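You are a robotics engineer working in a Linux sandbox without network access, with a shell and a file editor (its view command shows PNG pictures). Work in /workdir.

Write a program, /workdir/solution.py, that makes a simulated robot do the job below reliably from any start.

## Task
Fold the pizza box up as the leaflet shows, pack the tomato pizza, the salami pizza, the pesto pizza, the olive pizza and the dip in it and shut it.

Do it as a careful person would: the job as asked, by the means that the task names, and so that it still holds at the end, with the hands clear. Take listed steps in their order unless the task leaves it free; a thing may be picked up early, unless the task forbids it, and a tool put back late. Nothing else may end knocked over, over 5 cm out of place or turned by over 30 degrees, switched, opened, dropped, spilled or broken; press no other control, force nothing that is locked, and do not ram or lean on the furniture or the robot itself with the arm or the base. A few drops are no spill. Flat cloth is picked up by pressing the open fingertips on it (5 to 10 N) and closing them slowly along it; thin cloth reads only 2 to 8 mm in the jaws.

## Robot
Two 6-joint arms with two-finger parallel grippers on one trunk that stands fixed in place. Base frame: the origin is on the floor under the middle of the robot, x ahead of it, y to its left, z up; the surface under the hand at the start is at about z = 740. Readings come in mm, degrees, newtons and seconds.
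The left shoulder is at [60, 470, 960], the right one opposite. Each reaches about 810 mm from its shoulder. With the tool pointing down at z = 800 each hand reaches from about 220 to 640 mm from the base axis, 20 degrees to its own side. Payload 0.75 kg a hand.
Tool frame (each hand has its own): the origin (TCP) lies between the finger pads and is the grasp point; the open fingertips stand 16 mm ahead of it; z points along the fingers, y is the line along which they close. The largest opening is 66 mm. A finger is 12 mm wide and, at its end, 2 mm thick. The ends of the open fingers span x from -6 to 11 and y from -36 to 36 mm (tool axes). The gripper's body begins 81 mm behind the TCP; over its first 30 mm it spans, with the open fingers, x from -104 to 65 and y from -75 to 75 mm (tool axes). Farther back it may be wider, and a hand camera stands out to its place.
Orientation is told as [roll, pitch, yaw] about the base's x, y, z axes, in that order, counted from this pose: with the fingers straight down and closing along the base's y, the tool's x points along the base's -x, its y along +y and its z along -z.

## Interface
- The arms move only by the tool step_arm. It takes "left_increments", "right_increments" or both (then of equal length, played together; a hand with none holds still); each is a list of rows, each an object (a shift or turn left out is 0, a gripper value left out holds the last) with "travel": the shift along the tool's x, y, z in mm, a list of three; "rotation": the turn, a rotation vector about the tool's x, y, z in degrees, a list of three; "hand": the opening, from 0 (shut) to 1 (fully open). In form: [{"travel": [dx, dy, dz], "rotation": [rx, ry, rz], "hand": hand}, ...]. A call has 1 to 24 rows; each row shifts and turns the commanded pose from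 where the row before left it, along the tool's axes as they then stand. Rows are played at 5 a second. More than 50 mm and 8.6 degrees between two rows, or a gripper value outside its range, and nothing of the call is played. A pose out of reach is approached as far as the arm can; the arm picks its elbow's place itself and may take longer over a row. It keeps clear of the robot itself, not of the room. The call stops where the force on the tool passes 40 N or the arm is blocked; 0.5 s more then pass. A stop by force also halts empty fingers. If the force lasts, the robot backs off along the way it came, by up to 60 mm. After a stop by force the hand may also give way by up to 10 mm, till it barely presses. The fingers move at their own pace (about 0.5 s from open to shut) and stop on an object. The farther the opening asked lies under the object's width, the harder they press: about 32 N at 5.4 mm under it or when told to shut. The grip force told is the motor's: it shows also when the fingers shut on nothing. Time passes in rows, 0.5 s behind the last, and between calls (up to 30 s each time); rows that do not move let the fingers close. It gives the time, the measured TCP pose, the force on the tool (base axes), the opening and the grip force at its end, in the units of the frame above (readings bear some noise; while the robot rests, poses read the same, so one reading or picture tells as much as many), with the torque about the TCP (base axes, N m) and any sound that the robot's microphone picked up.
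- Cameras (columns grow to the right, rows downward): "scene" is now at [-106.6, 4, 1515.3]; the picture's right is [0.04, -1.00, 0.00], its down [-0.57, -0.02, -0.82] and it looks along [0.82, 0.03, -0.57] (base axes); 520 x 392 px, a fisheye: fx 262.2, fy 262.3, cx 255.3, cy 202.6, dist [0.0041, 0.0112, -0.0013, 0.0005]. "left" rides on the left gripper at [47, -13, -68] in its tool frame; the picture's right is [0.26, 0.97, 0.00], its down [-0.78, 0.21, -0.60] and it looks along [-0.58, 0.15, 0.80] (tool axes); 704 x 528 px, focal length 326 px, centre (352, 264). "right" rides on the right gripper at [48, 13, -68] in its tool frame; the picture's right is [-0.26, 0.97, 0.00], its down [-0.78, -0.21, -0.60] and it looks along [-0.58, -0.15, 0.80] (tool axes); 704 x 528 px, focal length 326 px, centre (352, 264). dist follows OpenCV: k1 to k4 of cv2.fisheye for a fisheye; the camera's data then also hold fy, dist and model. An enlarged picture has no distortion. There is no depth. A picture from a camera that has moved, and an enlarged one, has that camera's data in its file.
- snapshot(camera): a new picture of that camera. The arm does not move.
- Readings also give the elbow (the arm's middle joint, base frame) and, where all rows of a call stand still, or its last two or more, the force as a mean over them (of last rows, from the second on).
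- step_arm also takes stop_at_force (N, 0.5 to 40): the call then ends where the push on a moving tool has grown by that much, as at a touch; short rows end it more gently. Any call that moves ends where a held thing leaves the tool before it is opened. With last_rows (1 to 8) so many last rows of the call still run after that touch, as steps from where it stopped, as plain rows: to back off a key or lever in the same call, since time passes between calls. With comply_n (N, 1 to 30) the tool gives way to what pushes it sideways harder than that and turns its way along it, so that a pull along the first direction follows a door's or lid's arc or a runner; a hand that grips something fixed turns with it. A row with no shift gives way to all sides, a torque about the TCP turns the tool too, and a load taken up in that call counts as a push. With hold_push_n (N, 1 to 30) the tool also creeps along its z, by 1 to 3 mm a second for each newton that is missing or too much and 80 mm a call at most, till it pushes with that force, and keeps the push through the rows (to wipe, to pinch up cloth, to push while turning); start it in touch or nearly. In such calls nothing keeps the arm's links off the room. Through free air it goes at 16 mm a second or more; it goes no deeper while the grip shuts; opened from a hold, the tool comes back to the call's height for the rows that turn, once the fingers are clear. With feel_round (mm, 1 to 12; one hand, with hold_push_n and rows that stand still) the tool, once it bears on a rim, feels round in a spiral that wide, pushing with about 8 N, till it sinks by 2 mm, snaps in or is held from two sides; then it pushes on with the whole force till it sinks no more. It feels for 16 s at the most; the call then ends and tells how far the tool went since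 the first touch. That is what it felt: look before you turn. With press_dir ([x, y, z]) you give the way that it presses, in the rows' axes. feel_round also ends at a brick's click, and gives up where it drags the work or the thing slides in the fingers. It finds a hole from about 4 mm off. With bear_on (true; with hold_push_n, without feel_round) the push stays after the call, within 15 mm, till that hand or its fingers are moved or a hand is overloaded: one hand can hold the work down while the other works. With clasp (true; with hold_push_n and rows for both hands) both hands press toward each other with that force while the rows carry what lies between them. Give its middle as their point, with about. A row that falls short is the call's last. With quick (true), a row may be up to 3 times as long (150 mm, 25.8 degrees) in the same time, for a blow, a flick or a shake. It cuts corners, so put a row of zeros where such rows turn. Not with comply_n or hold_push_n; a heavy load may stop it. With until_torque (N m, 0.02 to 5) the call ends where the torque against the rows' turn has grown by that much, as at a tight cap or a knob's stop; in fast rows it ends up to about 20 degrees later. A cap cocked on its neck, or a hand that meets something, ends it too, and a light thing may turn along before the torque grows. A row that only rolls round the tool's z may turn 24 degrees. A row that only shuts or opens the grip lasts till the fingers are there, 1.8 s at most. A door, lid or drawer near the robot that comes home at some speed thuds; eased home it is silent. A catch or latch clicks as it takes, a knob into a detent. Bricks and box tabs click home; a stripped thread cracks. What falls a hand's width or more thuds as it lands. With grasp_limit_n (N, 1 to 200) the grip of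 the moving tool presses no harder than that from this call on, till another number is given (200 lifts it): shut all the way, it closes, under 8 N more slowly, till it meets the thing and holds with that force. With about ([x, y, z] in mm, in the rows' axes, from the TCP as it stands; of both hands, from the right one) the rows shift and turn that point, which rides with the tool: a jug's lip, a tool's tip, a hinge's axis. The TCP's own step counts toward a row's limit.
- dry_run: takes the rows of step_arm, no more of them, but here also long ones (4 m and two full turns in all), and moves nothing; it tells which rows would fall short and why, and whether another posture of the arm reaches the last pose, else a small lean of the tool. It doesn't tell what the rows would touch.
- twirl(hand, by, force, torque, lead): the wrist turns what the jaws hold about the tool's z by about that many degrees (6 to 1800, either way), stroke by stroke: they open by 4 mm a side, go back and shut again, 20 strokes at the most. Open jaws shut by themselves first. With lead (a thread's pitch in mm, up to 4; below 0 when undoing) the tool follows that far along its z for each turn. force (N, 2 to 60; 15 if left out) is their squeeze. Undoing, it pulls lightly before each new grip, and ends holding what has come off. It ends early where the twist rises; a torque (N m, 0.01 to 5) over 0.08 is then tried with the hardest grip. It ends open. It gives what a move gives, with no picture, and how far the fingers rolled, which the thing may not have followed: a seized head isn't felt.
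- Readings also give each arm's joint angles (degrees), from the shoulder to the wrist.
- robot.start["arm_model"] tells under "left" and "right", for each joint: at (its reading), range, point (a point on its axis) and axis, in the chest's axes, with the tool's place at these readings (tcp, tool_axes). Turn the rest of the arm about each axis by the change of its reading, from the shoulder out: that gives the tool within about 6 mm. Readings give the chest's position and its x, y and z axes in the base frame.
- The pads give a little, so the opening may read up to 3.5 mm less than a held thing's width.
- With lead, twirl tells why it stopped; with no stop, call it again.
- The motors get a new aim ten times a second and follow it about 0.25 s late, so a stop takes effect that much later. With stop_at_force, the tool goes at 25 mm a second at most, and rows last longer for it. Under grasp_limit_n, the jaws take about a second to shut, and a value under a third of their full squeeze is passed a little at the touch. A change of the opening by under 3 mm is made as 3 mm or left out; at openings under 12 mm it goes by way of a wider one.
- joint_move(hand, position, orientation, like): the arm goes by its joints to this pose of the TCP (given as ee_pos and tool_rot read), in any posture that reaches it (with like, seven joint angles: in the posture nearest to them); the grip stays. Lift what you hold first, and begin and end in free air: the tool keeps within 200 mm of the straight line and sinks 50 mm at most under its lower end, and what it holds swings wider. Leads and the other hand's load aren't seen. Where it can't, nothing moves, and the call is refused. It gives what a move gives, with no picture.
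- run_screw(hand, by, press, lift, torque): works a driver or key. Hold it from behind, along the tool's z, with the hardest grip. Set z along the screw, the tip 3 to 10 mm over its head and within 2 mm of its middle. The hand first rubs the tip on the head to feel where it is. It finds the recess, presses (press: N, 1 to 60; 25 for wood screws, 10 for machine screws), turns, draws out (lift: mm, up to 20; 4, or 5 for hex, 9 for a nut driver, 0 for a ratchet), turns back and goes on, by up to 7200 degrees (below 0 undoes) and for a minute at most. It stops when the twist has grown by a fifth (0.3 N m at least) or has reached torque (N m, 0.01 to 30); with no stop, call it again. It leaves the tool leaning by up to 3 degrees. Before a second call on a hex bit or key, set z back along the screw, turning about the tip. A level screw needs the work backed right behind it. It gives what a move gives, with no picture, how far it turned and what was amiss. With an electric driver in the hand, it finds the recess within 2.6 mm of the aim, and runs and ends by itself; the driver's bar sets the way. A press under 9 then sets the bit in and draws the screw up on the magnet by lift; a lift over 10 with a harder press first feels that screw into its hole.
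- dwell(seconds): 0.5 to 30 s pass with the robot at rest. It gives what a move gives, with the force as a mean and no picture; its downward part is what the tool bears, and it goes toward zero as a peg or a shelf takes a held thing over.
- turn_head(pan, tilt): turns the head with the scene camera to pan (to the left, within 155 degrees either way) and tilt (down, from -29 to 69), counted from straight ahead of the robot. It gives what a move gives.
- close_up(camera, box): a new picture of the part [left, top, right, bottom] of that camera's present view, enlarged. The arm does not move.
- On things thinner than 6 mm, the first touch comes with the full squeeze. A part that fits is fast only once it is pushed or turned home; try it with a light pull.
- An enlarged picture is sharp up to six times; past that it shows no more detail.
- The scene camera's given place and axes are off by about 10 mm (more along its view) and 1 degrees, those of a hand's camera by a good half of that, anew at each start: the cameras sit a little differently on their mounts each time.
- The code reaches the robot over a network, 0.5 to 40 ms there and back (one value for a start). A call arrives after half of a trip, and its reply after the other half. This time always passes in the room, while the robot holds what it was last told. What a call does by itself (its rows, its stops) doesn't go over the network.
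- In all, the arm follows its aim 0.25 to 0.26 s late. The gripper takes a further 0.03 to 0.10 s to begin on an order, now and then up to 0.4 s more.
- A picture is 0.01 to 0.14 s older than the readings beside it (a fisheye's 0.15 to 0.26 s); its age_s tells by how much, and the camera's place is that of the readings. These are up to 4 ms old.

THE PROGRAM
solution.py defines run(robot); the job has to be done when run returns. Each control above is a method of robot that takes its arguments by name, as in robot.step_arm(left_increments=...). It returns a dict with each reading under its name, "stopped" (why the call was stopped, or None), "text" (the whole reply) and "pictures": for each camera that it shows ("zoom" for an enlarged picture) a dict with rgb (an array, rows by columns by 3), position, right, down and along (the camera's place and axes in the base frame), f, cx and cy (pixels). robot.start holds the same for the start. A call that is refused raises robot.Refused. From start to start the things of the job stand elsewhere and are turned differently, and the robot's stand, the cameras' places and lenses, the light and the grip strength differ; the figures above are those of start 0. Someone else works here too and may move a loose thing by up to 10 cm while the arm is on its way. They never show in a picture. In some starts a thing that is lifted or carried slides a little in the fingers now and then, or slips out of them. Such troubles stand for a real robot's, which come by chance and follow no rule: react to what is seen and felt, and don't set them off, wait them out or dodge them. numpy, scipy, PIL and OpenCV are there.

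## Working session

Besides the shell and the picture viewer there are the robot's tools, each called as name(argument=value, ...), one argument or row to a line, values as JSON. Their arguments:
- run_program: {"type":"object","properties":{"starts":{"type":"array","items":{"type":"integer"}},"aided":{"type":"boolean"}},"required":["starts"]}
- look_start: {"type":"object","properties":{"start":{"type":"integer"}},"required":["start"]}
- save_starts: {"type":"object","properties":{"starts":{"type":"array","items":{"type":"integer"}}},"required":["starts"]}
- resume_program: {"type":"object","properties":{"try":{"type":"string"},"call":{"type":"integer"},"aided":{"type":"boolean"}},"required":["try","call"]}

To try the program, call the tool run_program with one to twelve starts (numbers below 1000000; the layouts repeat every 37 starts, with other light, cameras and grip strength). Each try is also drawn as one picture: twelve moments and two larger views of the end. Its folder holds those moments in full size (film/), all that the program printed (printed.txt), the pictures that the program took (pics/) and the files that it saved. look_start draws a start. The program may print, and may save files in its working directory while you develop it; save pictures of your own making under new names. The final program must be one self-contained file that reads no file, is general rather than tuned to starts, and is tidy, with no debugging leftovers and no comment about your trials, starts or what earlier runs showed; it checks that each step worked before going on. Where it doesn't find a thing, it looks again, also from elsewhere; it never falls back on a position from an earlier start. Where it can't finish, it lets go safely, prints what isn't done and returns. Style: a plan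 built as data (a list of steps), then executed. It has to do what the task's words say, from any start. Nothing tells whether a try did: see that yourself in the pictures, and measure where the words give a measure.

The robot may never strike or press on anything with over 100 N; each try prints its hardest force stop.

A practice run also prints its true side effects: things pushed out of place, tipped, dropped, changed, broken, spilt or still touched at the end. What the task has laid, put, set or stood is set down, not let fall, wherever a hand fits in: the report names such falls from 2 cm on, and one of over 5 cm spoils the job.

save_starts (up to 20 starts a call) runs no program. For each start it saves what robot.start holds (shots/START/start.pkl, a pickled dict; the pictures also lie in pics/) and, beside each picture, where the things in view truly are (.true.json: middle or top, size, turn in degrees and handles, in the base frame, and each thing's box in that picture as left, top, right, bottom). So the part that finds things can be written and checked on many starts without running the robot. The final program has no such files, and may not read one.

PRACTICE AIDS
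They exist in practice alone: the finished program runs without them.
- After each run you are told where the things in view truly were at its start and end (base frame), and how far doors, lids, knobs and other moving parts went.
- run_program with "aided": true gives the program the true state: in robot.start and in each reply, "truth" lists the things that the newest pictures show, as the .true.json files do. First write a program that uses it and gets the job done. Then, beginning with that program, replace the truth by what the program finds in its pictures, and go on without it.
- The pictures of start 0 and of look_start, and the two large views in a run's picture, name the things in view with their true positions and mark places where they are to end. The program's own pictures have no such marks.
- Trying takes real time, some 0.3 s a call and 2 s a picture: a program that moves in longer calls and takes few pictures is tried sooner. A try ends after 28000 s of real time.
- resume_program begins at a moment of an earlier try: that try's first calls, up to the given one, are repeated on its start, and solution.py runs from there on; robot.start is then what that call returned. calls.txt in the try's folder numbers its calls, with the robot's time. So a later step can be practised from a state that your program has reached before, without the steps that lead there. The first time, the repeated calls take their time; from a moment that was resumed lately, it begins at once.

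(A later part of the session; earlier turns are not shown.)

```bash
cd /workdir; cat src/c_vision.py
```

```text
from a_geometry import *


# ---------------------------------------------------------------------------- the blank

def mirrored(points):
    return [(-u, v) for u, v in points]


def both_halves(points):
    return points + mirrored(points[::-1])


def blank_panels():
    """name: (the panel it hangs on, a point of the crease, the crease's axis, outline, cut edges), all lying flat."""
    def middle(parent, v, edge, free_end=False):
        cuts = [both_halves(edge)] if free_end else [edge, mirrored(edge)]
        return parent, (0, v, 1.5), np.sign(v) * EX, both_halves(edge), cuts

    panels = {
        'floor': (None, ZERO, EZ, both_halves([(86.5, -91.7), (86.5, 91.5)]), []),
        'front wall': middle('floor', -91.7, [(88, -91.7), (88, -141.8)]),
        'wall top': middle('front wall', -141.8, [(84.5, -141.8), (84.5, -148.4)]),
        'inner wall': middle('wall top', -148.4, [(83.9, -148.4), (81.1, -196.4), (66, -196.4), (64, -199.5), (32, -199.5), (30, -196.4)], True),
        'back wall': middle('floor', 91.5, [(86.5, 91.5), (86.5, 141.5)]),
        'lid': ('back wall', (0, 141.5, 1.5), EX, both_halves([(82.1, 141.5), (82.1, 314.8)]), []),
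        'flap': middle('lid', 314.8, [(77.2, 314.8), (65.2, 356.4)], True),
    }
    side = [(86.5, -88.3), (136.5, -88.3), (136.5, 88.3), (86.5, 88.3)]
    front_ear = [(89.6, -88.3), (89.6, -148), (124, -148), (134.5, -129), (134.5, -88.3)]
    back_ear = [(89.4, 88.3), (89.4, 146.1), (124, 146.1), (134.5, 127), (134.5, 88.3)]
    wing = [(82.1, 147.5), (91, 150.7), (100.3, 157.1), (110.6, 169.3), (123.8, 194.6), (123.8, 292.1), (82.1, 308.6)]
    for name, s, put in (('far', 1, list), ('near', -1, mirrored)):
        panels[name + ' side'] = ('floor', (s * 86.5, 0, 1.5), -s * EY, put(side), [put(side[1:3])])
        panels[name + ' front ear'] = (name + ' side', (0, -88.3, 1.5), -EX, put(front_ear), [put(front_ear)])
        panels[name + ' back ear'] = (name + ' side', (0, 88.3, 1.5), EX, put(back_ear), [put(back_ear)])
        panels[name + ' wing'] = ('lid', (s * 82.1, 0, 1.5), -s * EY, put(wing), [put(wing)])
    return panels


PANELS = blank_panels()


def edge_samples():
    """Points along the cut edges and creases: each with its outward normal, its panel and the panel that hangs there."""
    samples = []
    for name, (parent, _, _, outline, cuts) in PANELS.items():
        edges = [(a, b, 4.0, name, '') for cut in cuts for a, b in zip(cut, cut[1:])]
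        for a, b, step, owner, hung in edges + [(outline[0], outline[-1], 6.0, parent, name)] * bool(parent):
            a, length, d = np.array(a), norm(np.subtract(b, a)), unit(np.subtract(b, a))
            n = np.array([d[1], -d[0]])
            n *= np.sign(n @ (a - np.mean(outline, axis=0))) * (-1 if hung else 1)
            if length > 9:
                samples += [([*(a + t * d), 1.5], [*n, 0], owner, hung) for t in np.linspace(3, length - 3, int(length / step))]
    return map(np.array, zip(*samples))


def half_planes(outline):
    hull = cv2.convexHull(np.float32(outline))[:, 0].astype(float)
    d = np.roll(hull, -1, axis=0) - hull
    n = np.column_stack([d[:, 1], -d[:, 0]]) / norm(d, axis=1)[:, None]
    return n, (n * hull).sum(1)


def lineage(name):
    return [name] + lineage(PANELS[name][0]) if name else []


EDGE_POINTS, EDGE_NORMALS, EDGE_OWNERS, EDGE_HUNG = edge_samples()
OWNED = {name: EDGE_OWNERS == name for name in PANELS}
HUNG = {name: EDGE_HUNG == name for name in PANELS}
CARRIED = {name: np.array([name in lineage(owner) for owner in EDGE_OWNERS]) for name in PANELS}
BOUNDS = {name: half_planes(panel[3]) for name, panel in PANELS.items()}
CREASES = [name for name in PANELS if name != 'floor']


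def carried_by(groups):
    """Which edge samples move with the creases named in these groups."""
    return sum((CARRIED[name] for group in groups for name in group), np.zeros(len(EDGE_POINTS))) > 0


class Box:
    """Where the box lies and how far each crease is folded."""

    def __init__(self, frame, angles=None):
        self.frame = frame
        self.angles = dict(angles or dict.fromkeys(PANELS, 0.0))

    def folded(self, changes):
        return Box(self.frame, {**self.angles, **changes})

    def panels(self):
        """For each panel, the map from the flat blank to where it now is."""
        frames = {None: self.frame}
        for name, (parent, point, axis, _, _) in PANELS.items():
            frames[name] = frames[parent] @ about(point, axis, self.angles[name])
        del frames[None]
        return frames

    def edges(self):
        """Where the edge samples are."""
        points = np.zeros_like(EDGE_POINTS)
        for name, T in self.panels().items():
            points[OWNED[name]] = apply(T, EDGE_POINTS[OWNED[name]])
        return points

    def distance(self, points):
        """How far each point is from the card."""
        gaps = []
        for name, T in self.panels().items():
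            p = apply(inv(T), points)
            gaps.append(np.hypot(np.maximum((p[:, :2] @ BOUNDS[name][0].T - BOUNDS[name][1]).max(1), 0), p[:, 2] - 1.5) - 1.5)
        return np.min(gaps, axis=0)

    def edges_seen_from(self, eye):
        """The rims of the faces turned to the eye: points, outward normals, directions, how squarely each face is seen, and which show."""
        frames = self.panels()
        points, normals, faces, onward = (np.zeros_like(EDGE_POINTS) for _ in range(4))
        for name, T in frames.items():
            own, R = OWNED[name], T[:3, :3]
            points[own], normals[own], faces[own] = apply(T, EDGE_POINTS[own]), EDGE_NORMALS[own] @ R.T, R[:, 2]
            onward[HUNG[name]] = EDGE_NORMALS[HUNG[name]] @ R.T
        along, sight = np.cross(faces, normals), (eye - points) / norm(eye - points, axis=1)[:, None]
        facing, across = (sight * faces).sum(1), np.cross(along, sight)
        across *= (np.sign((across * normals).sum(1)) / norm(across, axis=1))[:, None]
        crease, faces = EDGE_HUNG != '', np.sign(facing)[:, None] * faces
        end_on = ~crease & (abs(facing) <= 0.12) & ((sight * normals).sum(1) > 0.5)
        seen = end_on | (abs(facing) > 0.12) & (~crease | ((across * onward).sum(1) < -0.12))
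        normals[crease], normals[end_on] = across[crease], -faces[end_on]
        points += 1.5 * np.where(crease[:, None], across, faces)
        for name, T in frames.items():
            e, p = apply(inv(T), eye) - 1.5 * EZ, apply(inv(T), points) - 1.5 * EZ
            behind = seen & (p[:, 2] * e[2] < 0) & ~OWNED[name] & ~HUNG[name]
            hit = e[:2] + (p[behind, :2] - e[:2]) * (e[2] / (e[2] - p[behind, 2]))[:, None]
            seen[behind] = (hit @ BOUNDS[name][0].T - BOUNDS[name][1]).max(1) > 2.5
        return points, normals, along, abs(facing), seen


# ---------------------------------------------------------------------------- pictures

def stated_camera(picture):
    R = np.column_stack([picture['right'], picture['down'], picture['along']])
    return pose(Rotation.from_matrix(R).as_matrix(), picture['position'])


def sample(image, xy):
    """The image at pixel positions of any shape; nan outside."""
    flat = np.float32(xy).reshape(-1, xy.shape[-2], 2) - 0.5
    values = cv2.remap(image, flat, None, cv2.INTER_LINEAR, borderValue=[np.nan] * 4)
    return values.reshape(xy.shape[:-1] + image.shape[2:])


class View:
    """A picture and the camera's pose. Card is told from wood and from its own brown cut edges by being bluer."""

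    def __init__(self, picture, camera):
        self.camera, self.f, self.centre = camera, picture['f'], np.array([picture['cx'], picture['cy']])
        self.rgb = cv2.GaussianBlur(np.float32(picture['rgb']), (0, 0), 0.7)
        self.warmth, self.fields = np.log((self.rgb[..., 0] + 8) / (self.rgb[..., 2] + 8)), {}

    def project(self, points):
        """Pixel positions and depths."""
        q = apply(inv(self.camera), points)
        return self.centre + self.f * q[..., :2] / np.maximum(q[..., 2:], 1), q[..., 2]

    def rims(self, box):
        """The card's edges that should show: which, their places, pixels, outward pixel normals, pixels per mm,
        and where bare wood shows in place of the card."""
        points, normals, along, facing, seen = box.edges_seen_from(self.camera[:3, 3])
        xy, depth = self.project(points)
        seen &= (depth > 25) & (xy > 4).all(1) & (xy < np.array(self.rgb.shape[1::-1]) - 4).all(1)
        points, xy = points[seen], xy[seen]
        t = self.project(points + along[seen])[0] - xy
        n = np.column_stack([-t[:, 1], t[:, 0]]) / (norm(t, axis=1)[:, None] + 1e-9)
        n *= np.sign((n * (self.project(points + normals[seen])[0] - xy)).sum(1))[:, None]
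        inside = sample(self.warmth, self.project(np.vstack([points - 5 * normals[seen], box.frame[:3, 3]]))[0])
        bare = (inside[:len(xy)] > np.nanpercentile(np.append(inside, 0), 25) + 0.55) & (facing[seen] > 0.25)
        return np.flatnonzero(seen), points, xy, n, self.f / depth[seen], bare

    def edge_field(self, blur):
        """A blurred vector field that points from card to wood across each such edge."""
        blur = 2.0 ** np.round(np.log2(np.clip(blur, 1, 16)))
        if not self.fields:
            dimming, warming = (np.dstack(np.gradient(m)[::-1]) for m in (-np.log(self.rgb[..., 2] + 8), self.warmth))
            strength = np.sqrt(np.maximum((dimming * warming).sum(2), 0))
            self.fields[0] = dimming * (np.clip(strength - 0.02, 0, 0.1) / (norm(dimming, axis=2) + 1e-6))[..., None]
        if blur not in self.fields:
            self.fields[blur] = cv2.GaussianBlur(self.fields[0], (0, 0), blur) * blur
        return self.fields[blur]

    def find_edges(self, xy, n, radius):
        """How far along each normal the card ends (nan where no such edge is within the radius)."""
        reach = int(2 * radius.max()) + 1
        s = np.arange(-reach - 8, reach + 9) / 2
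        line = sample(self.rgb, xy[:, None] + n[:, None] * s[:, None]) + 8
        blue, warmth = line[..., 2], np.log(line[..., 0] / line[..., 2])
        card = np.nanpercentile(np.append(warmth[:, :reach + 4], 0), 20)
        k = np.arange(8, len(s) - 8)
        inside = (warmth[:, k - 4] + warmth[:, k - 7]) / 2
        slope = np.nan_to_num((blue[:, k - 1] - blue[:, k + 1]) / blue[:, k - 4])
        good = ((inside < card + 0.42) & (np.fmax(warmth[:, k + 3], warmth[:, k + 7]) > inside + 0.1)
                & (blue[:, k + 3] < 0.8 * blue[:, k - 4]) & (abs(s[k]) <= radius[:, None]))
        good[:, 1:-1] &= (slope[:, 1:-1] >= slope[:, 2:]) & (slope[:, 1:-1] >= slope[:, :-2])
        good[:, [0, -1]] = False
        score = good * np.minimum(slope, 0.2) * (1 - 0.5 * abs(s[k]) / radius[:, None])
        best, row = score.argmax(1), np.arange(len(xy))
        a, b, c = (slope[row, np.clip(best + i, 0, len(k) - 1)] for i in (-1, 0, 1))
        offset = s[k][best] + 0.25 * (a - c) / np.minimum(a - 2 * b + c, -1e-6)
        return np.where(score[row, best] > 0.03, offset, np.nan)


def agreement(view, box, blur_mm, moves=None, among=None):
    """How well the box's edges lie on card edges; with `moves`, once for the box under each of those maps."""
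    index, points, xy, n, scale, bare = view.rims(box)
    keep = np.ones(len(index), bool) if among is None else among[index]
    if keep.sum() < 2:
        return 0.0
    if moves is not None:
        keep[1::2] = False
        xy = view.project(np.einsum('kij,nj->kni', moves[:, :3, :3], points[keep]) + moves[:, None, :3, 3])[0]
    else:
        xy = xy[keep]
    field = view.edge_field(blur_mm * np.median(scale[keep]))
    outward = np.nan_to_num((sample(field, xy) * n[keep]).sum(-1))
    return (outward if moves is not None else np.where(bare[keep], -0.05, np.maximum(outward, -0.4 * outward))).sum(-1)


def search_place(views, box, reach, turn, step, among=None):
    """The box slid on the table by up to `reach` and turned by up to `turn` to where it fits best."""
    grid = np.arange(-reach, reach + 0.1, step)
    moves = np.tile(np.eye(4), (len(grid) ** 2, 1, 1))
    moves[:, :2, 3] = np.stack(np.meshgrid(grid, grid), -1).reshape(-1, 2)
    found = []
    for yaw in span(-turn, turn, step / 3):
        turned = Box(box.frame @ about([0, 70, 0], EZ, yaw), box.angles)
        score = sum(agreement(view, turned, 0.7 * step, moves, among) for view in views) + np.zeros(len(moves))
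        found.append((score.max(), moves[score.argmax()] @ turned.frame))
    return Box(max(found, key=lambda f: f[0])[1], box.angles)


def search_angles(views, box, ranges, among):
    """The box with these creases at the angles within their ranges that fit best; in doubt, the expected ones win."""
    step = {name: 60 / (10 + np.sqrt(CARRIED[name].sum())) * len(ranges) for name in ranges}
    expected = box.angles

    def merit(option):
        surprise = norm([option.angles[name] - expected[name] for name in ranges])
        return sum(agreement(view, option, blur, among=among) for view in views) - 0.6 * min(surprise / 30, 1)

    for blur in (1.5 * len(ranges), 1.5):
        box = max((box.folded(dict(zip(ranges, angles))) for angles in product(*(span(*ranges[name], step[name]) for name in ranges))), key=merit)
        ranges = {name: (box.angles[name] - step[name], box.angles[name] + step[name]) for name in ranges}
        step = {name: step[name] / 2.5 for name in ranges}
    return box


ON_TABLE = (0.01, 0.01, 5, 15, 15, 0.01)


class Fit:
    """Draws a box onto the edges in the views. `loose` gives the doubt in its turns and shifts and `creases` in its angles."""

    def __init__(self, views, box, loose, creases=None, radii=(8, 5, 3, 2, 1.5, 1.5), among=None):
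        creases = creases or {}
        self.among = np.ones(len(EDGE_POINTS), bool) if among is None else among
        prior = 1 / np.array([*loose, *creases.values()]) ** 2
        total = np.zeros(len(prior))
        self.box = box
        for radius in radii:
            J, r = self.measure(views, list(creases), radius)
            step = np.zeros(len(prior))
            for scale in (radius, radius / 2, radius / 4, radius / 4):
                w = 1 / (1 + ((r - J @ step) / scale) ** 2) / (4 * scale) ** 2
                self.information = J.T @ (J * w[:, None])
                step = np.linalg.solve(self.information + np.diag(prior), J.T @ (w * r) - prior * total)
            total += step
            self.box = Box(self.box.frame @ twist(step), self.box.angles)
            for name, turn in zip(creases, step[6:]):
                self.box.angles[name] += turn
        doubt = np.sqrt(np.diag(inv(self.information + np.diag(prior))))
        self.doubt, self.crease_doubt = doubt[:6], dict(zip(creases, doubt[6:]))
        close = abs(r - J @ step) < 0.9
        self.matched = np.bincount(self.index[close], minlength=len(EDGE_POINTS))
        self.rms = np.sqrt(np.mean(np.append((r - J @ step)[close], 0.5) ** 2))

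    def measure(self, views, creases, radius):
        """How far the edges found lie from the model's, in mm, and how that changes with the box's pose and angles."""
        B, frames = self.box.frame, self.box.panels()
        rows, gaps, found = [np.zeros((0, 6 + len(creases)))], [[]], [np.zeros(0, int)]
        self.missing = np.zeros(len(EDGE_POINTS))
        for view in views:
            index, points, xy, n, scale, bare = view.rims(self.box)
            if not len(index):
                continue
            offset = view.find_edges(xy, n, np.clip(radius * scale, 1.8, 45))
            ok = np.isfinite(offset) & self.among[index]
            self.missing[index[bare & ~ok & self.among[index]]] += 1
            index, points, xy, n, scale = index[ok], points[ok], xy[ok], n[ok], scale[ok]
            across = np.column_stack([n, -((xy - view.centre) * n).sum(1) / view.f]) @ view.camera[:3, :3].T
            columns = [np.radians(np.cross(points - B[:3, 3], across) @ B[:3, :3]), across @ B[:3, :3]]
            for name in creases:
                point, axis = apply(frames[name], PANELS[name][1]), frames[name][:3, :3] @ PANELS[name][2]
                columns.append(np.radians(np.cross(points - point, across) @ axis) * CARRIED[name][index])
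            rows.append(np.column_stack(columns))
            gaps.append(offset[ok] / scale)
            found.append(index)
        self.index = np.concatenate(found)
        return np.vstack(rows), np.concatenate(gaps)

    def sound(self, least):
        """Enough edges were found, and hardly any is missing where bare table shows."""
        return self.matched.sum() >= least and self.missing.sum() < 0.15 * self.matched.sum()
```

```bash
cd /workdir; cat src/d_cell.py
```

```text
from b_servo import *
from c_vision import *


# ---------------------------------------------------------------------------- the work place

PARKED = {hand: pose(DOWN, [260, -400 * s, 980]) for hand, s in SIDE.items()}
WATCHING = {'left': pose(rz(-90) @ DOWN, [330, 330, 1000]), 'right': pose(rz(90) @ DOWN, [330, -310, 920])}
HEAD_POSES = [(0, 50), (20, 45), (-20, 45)]
DECK_X, DECK_Z = 174.0, 836.0  # the hands must keep beyond or above this edge of the robot's stand
CLUTTER_Y, CLUTTER_Z = -385.0, 845.0  # the like for other people's things on the right of the table
BOARD = TABLE + 10
# Looks at the flat blank that tell an arm's errors: the point (u, v), the tool's tilt about x and y, its yaw and the distance.
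SURVEY = {
    'left': [(60, 100, 0, 0, 90, 170), (0, 280, -45, 0, -45, 260), (60, 100, 30, -30, -90, 260), (60, 0, -45, 0, 90, 260),
             (-60, 200, 0, 45, -90, 260), (60, 280, 0, -30, -90, 210), (60, 100, -30, 30, -135, 260), (0, 200, 30, 0, 0, 210),
             (60, 200, 0, -45, 180, 210), (60, 280, -30, 30, -135, 260)],
    'right': [(60, 0, 0, 0, 180, 260), (60, -150, 45, 0, -135, 210), (60, -80, -30, -30, 90, 260), (-60, -80, 0, 45, 90, 260),
              (60, 100, 20, -20, 45, 260), (0, -80, -30, -30, 180, 210), (0, 0, 45, 0, 45, 260), (60, 0, 30, 30, -45, 210),
              (60, -150, 0, -45, 180, 210), (60, -80, 45, 0, 180, 260)]}
USUAL_PLACE = on_table(325, -50, 0)


def hand_balls(hand, T, width):
    """Balls that stand for the fingers, the gripper and the forearm: their middles and radii."""
    finger = [(2.5, 1.5, 13, 3.5), (2.5, 4, 4, 6.5), (2, 7.5, -10, 10), (1, 12, -30, 15), (0, 15, -58, 21)]
    balls = [(x, s * (y + width / 2), z, r) for x, y, z, r in finger for s in (1, -1)]
    balls += [(0, y, -88, 23) for y in (-58, -20, 20, 58)] + [(52, 14 * SIDE[hand], -82, 18), (-92, 0, -118, 30), (-52, 0, -108, 25)]
    balls = np.array(balls + [(0, 0, z, 38) for z in (-125, -165, -205)], float)
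    middles, q = apply(T, balls[:, :3]), inverse(hand, T)
    if q is None:
        return middles, balls[:, 3]
    elbow, wrist = chain(hand, q)[1][2:4]
    return np.vstack([middles, np.linspace(wrist, elbow, 7)]), np.append(balls[:, 3], [40] * 7)


def outside(*sides):
    """The distance from a block, given how far beyond each of its sides the points lie."""
    return norm(np.maximum(sides, 0), axis=0) + np.minimum(np.max(sides, axis=0), 0)


def off_deck(points):
    return outside(points[:, 0] - DECK_X, points[:, 2] - DECK_Z)


class Cell(Body):
    """The robot with what it knows of its own errors, the box, the board and the food."""

    def __init__(self, robot):
        super().__init__(robot)
        self.box, self.board, self.food = Box(USUAL_PLACE), None, {}
        self.head, self.head_mount, self.scene, self.notes = None, np.eye(4), None, {}

    # ------------------------------------------------------------------------ moving about

    def free_space(self, points):
        """How far each point is from the board with its food and the things on the right of the table."""
        x, y, z = points.T
        gaps = [outside(y - CLUTTER_Y, z - CLUTTER_Z)]
        if self.board:
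            edge, slope, right_end, left_end = self.board
            before, beside = edge + slope * y - x, np.maximum(right_end - y, y - left_end)
            gaps += [outside(before, beside, z - BOARD), outside(before + 4, beside, z - BOARD - 28)]
        return np.min(gaps, axis=0)

    def clearance(self, hand, T, width):
        """How far the hand and forearm keep from the box, the table, the other hand and all else."""
        middles, radii = hand_balls(hand, T, width)
        other = self.arms[OTHER[hand]]
        others, their_radii = hand_balls(other.hand, other.tool(), other.width)
        apart = (norm(middles[:, None] - others, axis=2) - their_radii).min(1) - 10
        gaps = [self.box.distance(middles), middles[:, 2] - TABLE, self.free_space(middles), off_deck(middles), apart]
        return (np.min(gaps, axis=0) - radii).min()

    def ease(self, hand, poses, width):
        """How much is to spare in these poses, of the arm's range and of the space around the box."""
        told = [self.arms[hand].as_read(T) for T in poses]
        spare = [margin(hand, told) - 2]
        for T, command in zip(poses, told):
            middles, radii = hand_balls(hand, T, width)
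            pushing = apply(shift(-4, 0, -30) @ command @ inv(T), middles)
            spare.append((np.minimum(self.free_space(middles), off_deck(pushing)) - radii).min())
        return min(spare)

    def route(self, hand, T, height):
        """Poses that lead to T at no less than this height, with the wrist turning by its joints on the way across."""
        arm = self.arms[hand]
        A, B = (up(P, max(height - P[2, 3], 0)) for P in (arm.goal, T))
        a, b = inverse(hand, inv(arm.base) @ A, arm.aimed), inverse(hand, inv(arm.base) @ B)
        if a is None or b is None:
            return None
        n = int(max(norm(B[:3, 3] - A[:3, 3]) / 35, abs(b - a).max() / 8)) + 1
        across = [pose((arm.base @ forward(hand, a + t * (b - a)))[:3, :3], A[:3, 3] + t * (B[:3, 3] - A[:3, 3]))
                  for t in np.arange(1, n + 1) / n]
        poses = [row.pose for row in line(arm.goal, [A])] + across + [row.pose for row in line(B, [T])]
        return poses if all(inverse(hand, inv(arm.base) @ P) is not None for P in poses) else None

    def travel(self, hand, T, width=None, **options):
        """To T by the lowest route that keeps clear of things."""
        arm, best = self.arms[hand], (-np.inf, None)
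        opening = arm.width if width is None else width
        wanted = min(15, self.clearance(hand, arm.goal, opening) - 1, self.clearance(hand, T, opening) - 1)
        for height in (0, 835, 870, 910, 960, 1010):
            poses = self.route(hand, T, height)
            if poses:
                best = max(best, (min(self.clearance(hand, P, opening) for P in poses), poses), key=lambda option: option[0])
            if best[0] >= wanted:
                break
        if best[1] is None:
            raise Trouble(f'the {hand} hand has no way there')
        self.play({hand: [Row(P, width, ZERO) for P in best[1]]}, **options)

    def withdraw(self, *hands, to=WATCHING):
        """The hands go where they hide little and their cameras face the box."""
        for hand in hands:
            if not np.allclose(self.arms[hand].goal, to[hand]) or self.arms[hand].width < OPEN - 2:
                self.travel(hand, to[hand])
                self.play({hand: [Row(to[hand], OPEN)]}, squeeze=200)
            if not self.arms[hand].known:
                self.regain_track(hand)
                self.move(hand, [to[hand]])

    def recover(self):
        """After trouble: each hand lets go, backs out the way it came in and withdraws."""
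        for hand, arm in self.arms.items():
            if self.clearance(hand, arm.tool(), arm.width) < 25:
                T, width = arm.tool(), min(arm.width + 14, OPEN)
                exits = [up(back(T, d), dz) for d, dz in ((60, 0), (45, 35), (0, 60))]
                exits = [P for P in exits if margin(hand, [P]) > -20] or exits
                out = max(exits, key=lambda P: sum(min(self.clearance(hand, between(T, P, t), width), 10) for t in (0.2, 0.5, 1)))
                self.play({hand: [Row(T, width, ZERO)] * 2 + line(T, [out], mm=15)}, squeeze=200)
        self.withdraw(*SIDE)

    # ------------------------------------------------------------------------ looking

    def turn_head(self, pan, tilt):
        if self.head != (pan, tilt):
            self.call('turn_head', pan=pan, tilt=tilt)
            self.wait(2.5)
            self.head, self.scene = (pan, tilt), self.call('snapshot', camera='scene')['pictures']['scene']

    def head_view(self, points, border=8):
        """A close-up of the part of the head's view that holds these points."""
        q = apply(inv(stated_camera(self.scene) @ self.head_mount), points)
        r = np.hypot(q[:, 0], q[:, 1])
        xy = [self.scene['cx'], self.scene['cy']] + self.scene['f'] * q[:, :2] * (np.arctan2(r, q[:, 2]) / (r + 1e-6))[:, None]
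        part = np.clip([xy.min(0) - border, xy.max(0) + border], 0, [519, 391])
        picture = self.call('close_up', camera='scene', box=[int(x) for x in part.ravel()])['pictures']['zoom']
        return View(picture, stated_camera(picture) @ self.head_mount)

    def hand_view(self, hand):
        picture = self.call('snapshot', camera=hand)['pictures'][hand]
        return View(picture, self.arms[hand].tool() @ self.arms[hand].mount)

    def table_view(self):
        return self.head_view([[x, y, TABLE] for x in (200, 660) for y in (-430, 450)], border=0)

    def fit_box(self, views, watched, reach):
        """Fits the box near where it was. `watched` lists groups of creases, with their ranges, that may have turned."""
        steady = ~carried_by(watched)
        box = search_place(views, self.box, reach, reach / 4, np.clip(reach / 5, 3, 10), steady)
        box = Fit(views, box, ON_TABLE, radii=(8, 5, 3) if reach > 30 else (4, 2.5), among=steady).box
        for i, group in enumerate(watched):
            box = search_angles(views, box, group, carried_by([group]) & ~carried_by(watched[i + 1:]))
        creases = {name: 5 if any(name in group for group in watched) else 1 for name in CREASES if abs(box.angles[name]) > 3}
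        return Fit(views, box, (0.01, 0.01, 1, 3, 3, 0.01), creases, radii=(3, 2, 1.5, 1.5))

    def look(self, watched=(), hands=()):
        """Measures the box anew; where it isn't found, with more cameras, farther about and with the head turned."""
        views = [self.head_view(self.box.edges())] + [self.hand_view(hand) for hand in hands]
        fit = self.fit_box(views, watched, 15)
        for head in HEAD_POSES:
            if fit.sound(70):
                break
            self.turn_head(*head)
            views = [self.table_view()] + [self.hand_view(hand) for hand in SIDE]
            self.turn_head(*HEAD_POSES[0])
            fit = max([self.fit_box(views, watched, reach) for reach in (15, 130)], key=lambda f: f.matched.sum() - 3 * f.missing.sum())
        if fit.matched.sum() < 50:
            raise Trouble('the box is not to be seen')
        self.box = fit.box
        return fit

    def confirm(self, *hands):
        """A last look before a hand closes in. The box may have shifted a little, but not been moved away."""
        before = self.box.frame
        self.look(hands=hands)
        if norm(apply(self.box.frame, [[0, -150, 0], [0, 250, 0]]) - apply(before, [[0, -150, 0], [0, 250, 0]]), axis=1).max() > 14:
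            raise Trouble('the box has been moved')

    # ------------------------------------------------------------------------ learning the robot's errors

    def sight_blank(self):
        """The blank as the head's stated pose has it."""
        for head in HEAD_POSES:
            self.turn_head(*head)
            view = self.table_view()
            rough = Fit([view], search_place([view], Box(USUAL_PLACE), 170, 42, 10), (0.01, 0.01, 10, 20, 20, 0.01), radii=(15, 10, 6, 4)).box
            if Fit([view], rough, (0.7, 0.7, 2, 30, 30, 15)).sound(90):
                return rough
        raise Trouble('the flat blank is not to be seen')

    def survey_pose(self, hand, look):
        """The pose for one look of the survey, shifted toward the usual place as far as the arm needs."""
        u, v, tilt_x, tilt_y, yaw, distance = look
        R = rotation([tilt_x, tilt_y, 0]) @ rz(yaw) @ DOWN
        for share in (1, 0.75, 0.5, 0.25, 0):
            T = tool_at(R, apply(between(USUAL_PLACE, self.box.frame, share), [u, v, 0]),
                        apply(self.arms[hand].mount, [0, -0.25 * distance, distance]))
            if margin(hand, [T]) > 14 and 250 < T[0, 3] < 500 and T[1, 3] * SIDE[hand] < 300 and back(T, 130)[0, 3] > 190:
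                break
        return T

    def survey(self, hand):
        """Pictures of the blank from many postures, each with the arm's reading."""
        arm, sightings = self.arms[hand], []
        poses = [self.survey_pose(hand, look) for look in SURVEY[hand]]
        while poses:
            self.travel(hand, poses.pop(int(np.argmin([abs(inverse(hand, T) - arm.aimed).max() for T in poses]))))
            sightings.append(Sighting(hand, self.hand_view(hand), arm.q, arm.mount, self.box))
        self.withdraw(hand, to=PARKED)
        return sightings

    def calibrate(self):
        """Learns the errors of both arms and all cameras from the flat blank, and where that lies."""
        for hand, arm in self.arms.items():
            self.regain_track(hand)
            arm.offsets, arm.base, self.head_mount = np.zeros(6), np.eye(4), np.eye(4)
            arm.mount = inv(arm.reading) @ stated_camera(self.call('snapshot', camera=hand)['pictures'][hand])
        self.withdraw(*SIDE, to=PARKED)
        self.box = self.sight_blank()
        sightings = self.survey('left') + self.survey('right')
        self.turn_head(*HEAD_POSES[0])
        edges = self.box.edges()
        views = [self.head_view(edges[part]) for part in (EDGE_POINTS[:, 1] < 100, EDGE_POINTS[:, 1] > 60)]
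        seen = Fit(views, self.box, (0.7, 0.7, 2, 30, 30, 15), radii=(10, 6, 4, 3, 2, 1.5, 1.5))
        if not seen.sound(120):
            raise Trouble('the blank was moved during the survey')
        errors = solve_errors(sightings, self.box.frame)
        self.box = Box(on_table(*errors[:3]))
        for hand, arm in self.arms.items():
            arm.offsets, arm.base, askew = arm_errors(hand, errors)
            arm.mount, arm.goal = arm.mount @ askew, arm.tool()
        self.head_mount = inv(views[0].camera) @ self.box.frame @ inv(seen.box.frame) @ views[0].camera
        self.board = find_board(self.table_view())


def arm_errors(hand, errors):
    """From the solved vector: the joints' offsets, the shoulder's misplacement and the hand camera's."""
    own, root = errors[3:].reshape(2, 18)[list(SIDE).index(hand)], shift(*shoulder(hand))
    return own[:6], root @ twist(own[6:12]) @ inv(root), twist(own[12:])


class Sighting:
    """One hand camera's picture of the flat blank, and where that lies as seen from the camera."""

    def __init__(self, hand, view, q, mount, box):
        self.hand, self.view, self.q, self.mount = hand, view, q, mount
        self.take(Fit([view], search_place([view], box, 72, 10, 8), (3, 3, 5, 30, 30, 12), radii=(20, 14, 10, 7, 5, 3, 2, 1.5, 1.5)))

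    def take(self, fit):
        self.seen, self.sound = inv(self.view.camera) @ fit.box.frame, fit.sound(60)
        tool = inv(self.mount @ self.seen)
        carry = np.kron(np.eye(2), tool[:3, :3])
        carry[3:, :3] = np.radians(np.cross(tool[:3, 3], tool[:3, :3].T).T)
        play = carry @ np.diag([0.12] * 3 + [0.35] * 3) ** 2 @ carry.T
        self.weight = np.linalg.cholesky(inv(inv(fit.information + 1e-4 * np.eye(6)) + play)).T

    def camera(self, errors):
        offsets, base, askew = arm_errors(self.hand, errors)
        return base @ forward(self.hand, self.q + offsets) @ self.mount @ askew

    def misfit(self, errors):
        return self.weight @ twist_of(inv(self.camera(errors) @ self.seen) @ on_table(*errors[:3]))


def solve_errors(sightings, rough):
    """The blank's place and both arms' errors that agree best with all sightings."""
    doubt = np.tile([2] * 6 + [0.3] * 3 + [2] * 3 + [0.6] * 3 + [4, 4, 7], 2)

    def solve(start, loss):
        misfits = lambda x: np.concatenate([s.misfit(x) for s in sightings if s.sound] + [x[3:] / doubt])
        return least_squares(misfits, start, loss=loss, f_scale=2.5, max_nfev=15).x

    errors = solve(solve(np.r_[rough[:2, 3], yaw_of(rough), np.zeros(36)], 'soft_l1'), 'cauchy')
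    for s in sightings:
        s.view.camera = s.camera(errors)
        s.take(Fit([s.view], Box(on_table(*errors[:3])), (1, 1, 1, 4, 4, 4), radii=(5, 3, 2, 1.5, 1.5)))
    errors = solve(errors, 'cauchy')
    for hand in SIDE:
        if sum(s.sound and norm(s.misfit(errors)) < 5 for s in sightings if s.hand == hand) < 7:
            raise Trouble(f'the {hand} hand\'s pictures of the blank do not agree')
    return errors


def plan_view(view, corner, size, z, scale=1.0):
    """The level plane at height z as seen from above: rows run along x and columns along y from the corner."""
    x, y = np.meshgrid(*(corner[i] + (np.arange(int(size[i] * scale)) + 0.5) / scale for i in (0, 1)), indexing='ij')
    return sample(view.rgb, view.project(np.dstack([x, y, np.full(x.shape, z)]))[0])


def find_board(view):
    """The foot of the dark board's near edge: x at y = 0, its slope, and the y of both its ends."""
    corner = np.array([410, -450])
    green = plan_view(view, corner, (200, 860), TABLE)[..., 1]
    dark = green[25:] < 0.52 * np.minimum(green[:-25], np.nanmedian(green[:60]))
    y = np.flatnonzero(dark.any(0))
    x, y = dark.argmax(0)[y] + 25 + corner[0], y + corner[1]
    lines = [(slope, np.histogram(x - slope * y, np.arange(430, 620, 3))) for slope in np.arange(-0.2, 0.2, 0.005)]
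    slope, (counts, bins) = max(lines, key=lambda option: option[1][0].max())
    on = abs(x - slope * y - bins[counts.argmax()] - 1.5) < 3
    if on.sum() < 200:
        raise Trouble('the board is not to be seen')
    return (*np.polyfit(y[on], x[on], 1)[::-1], *np.percentile(y[on], [0.5, 99.5]))
```

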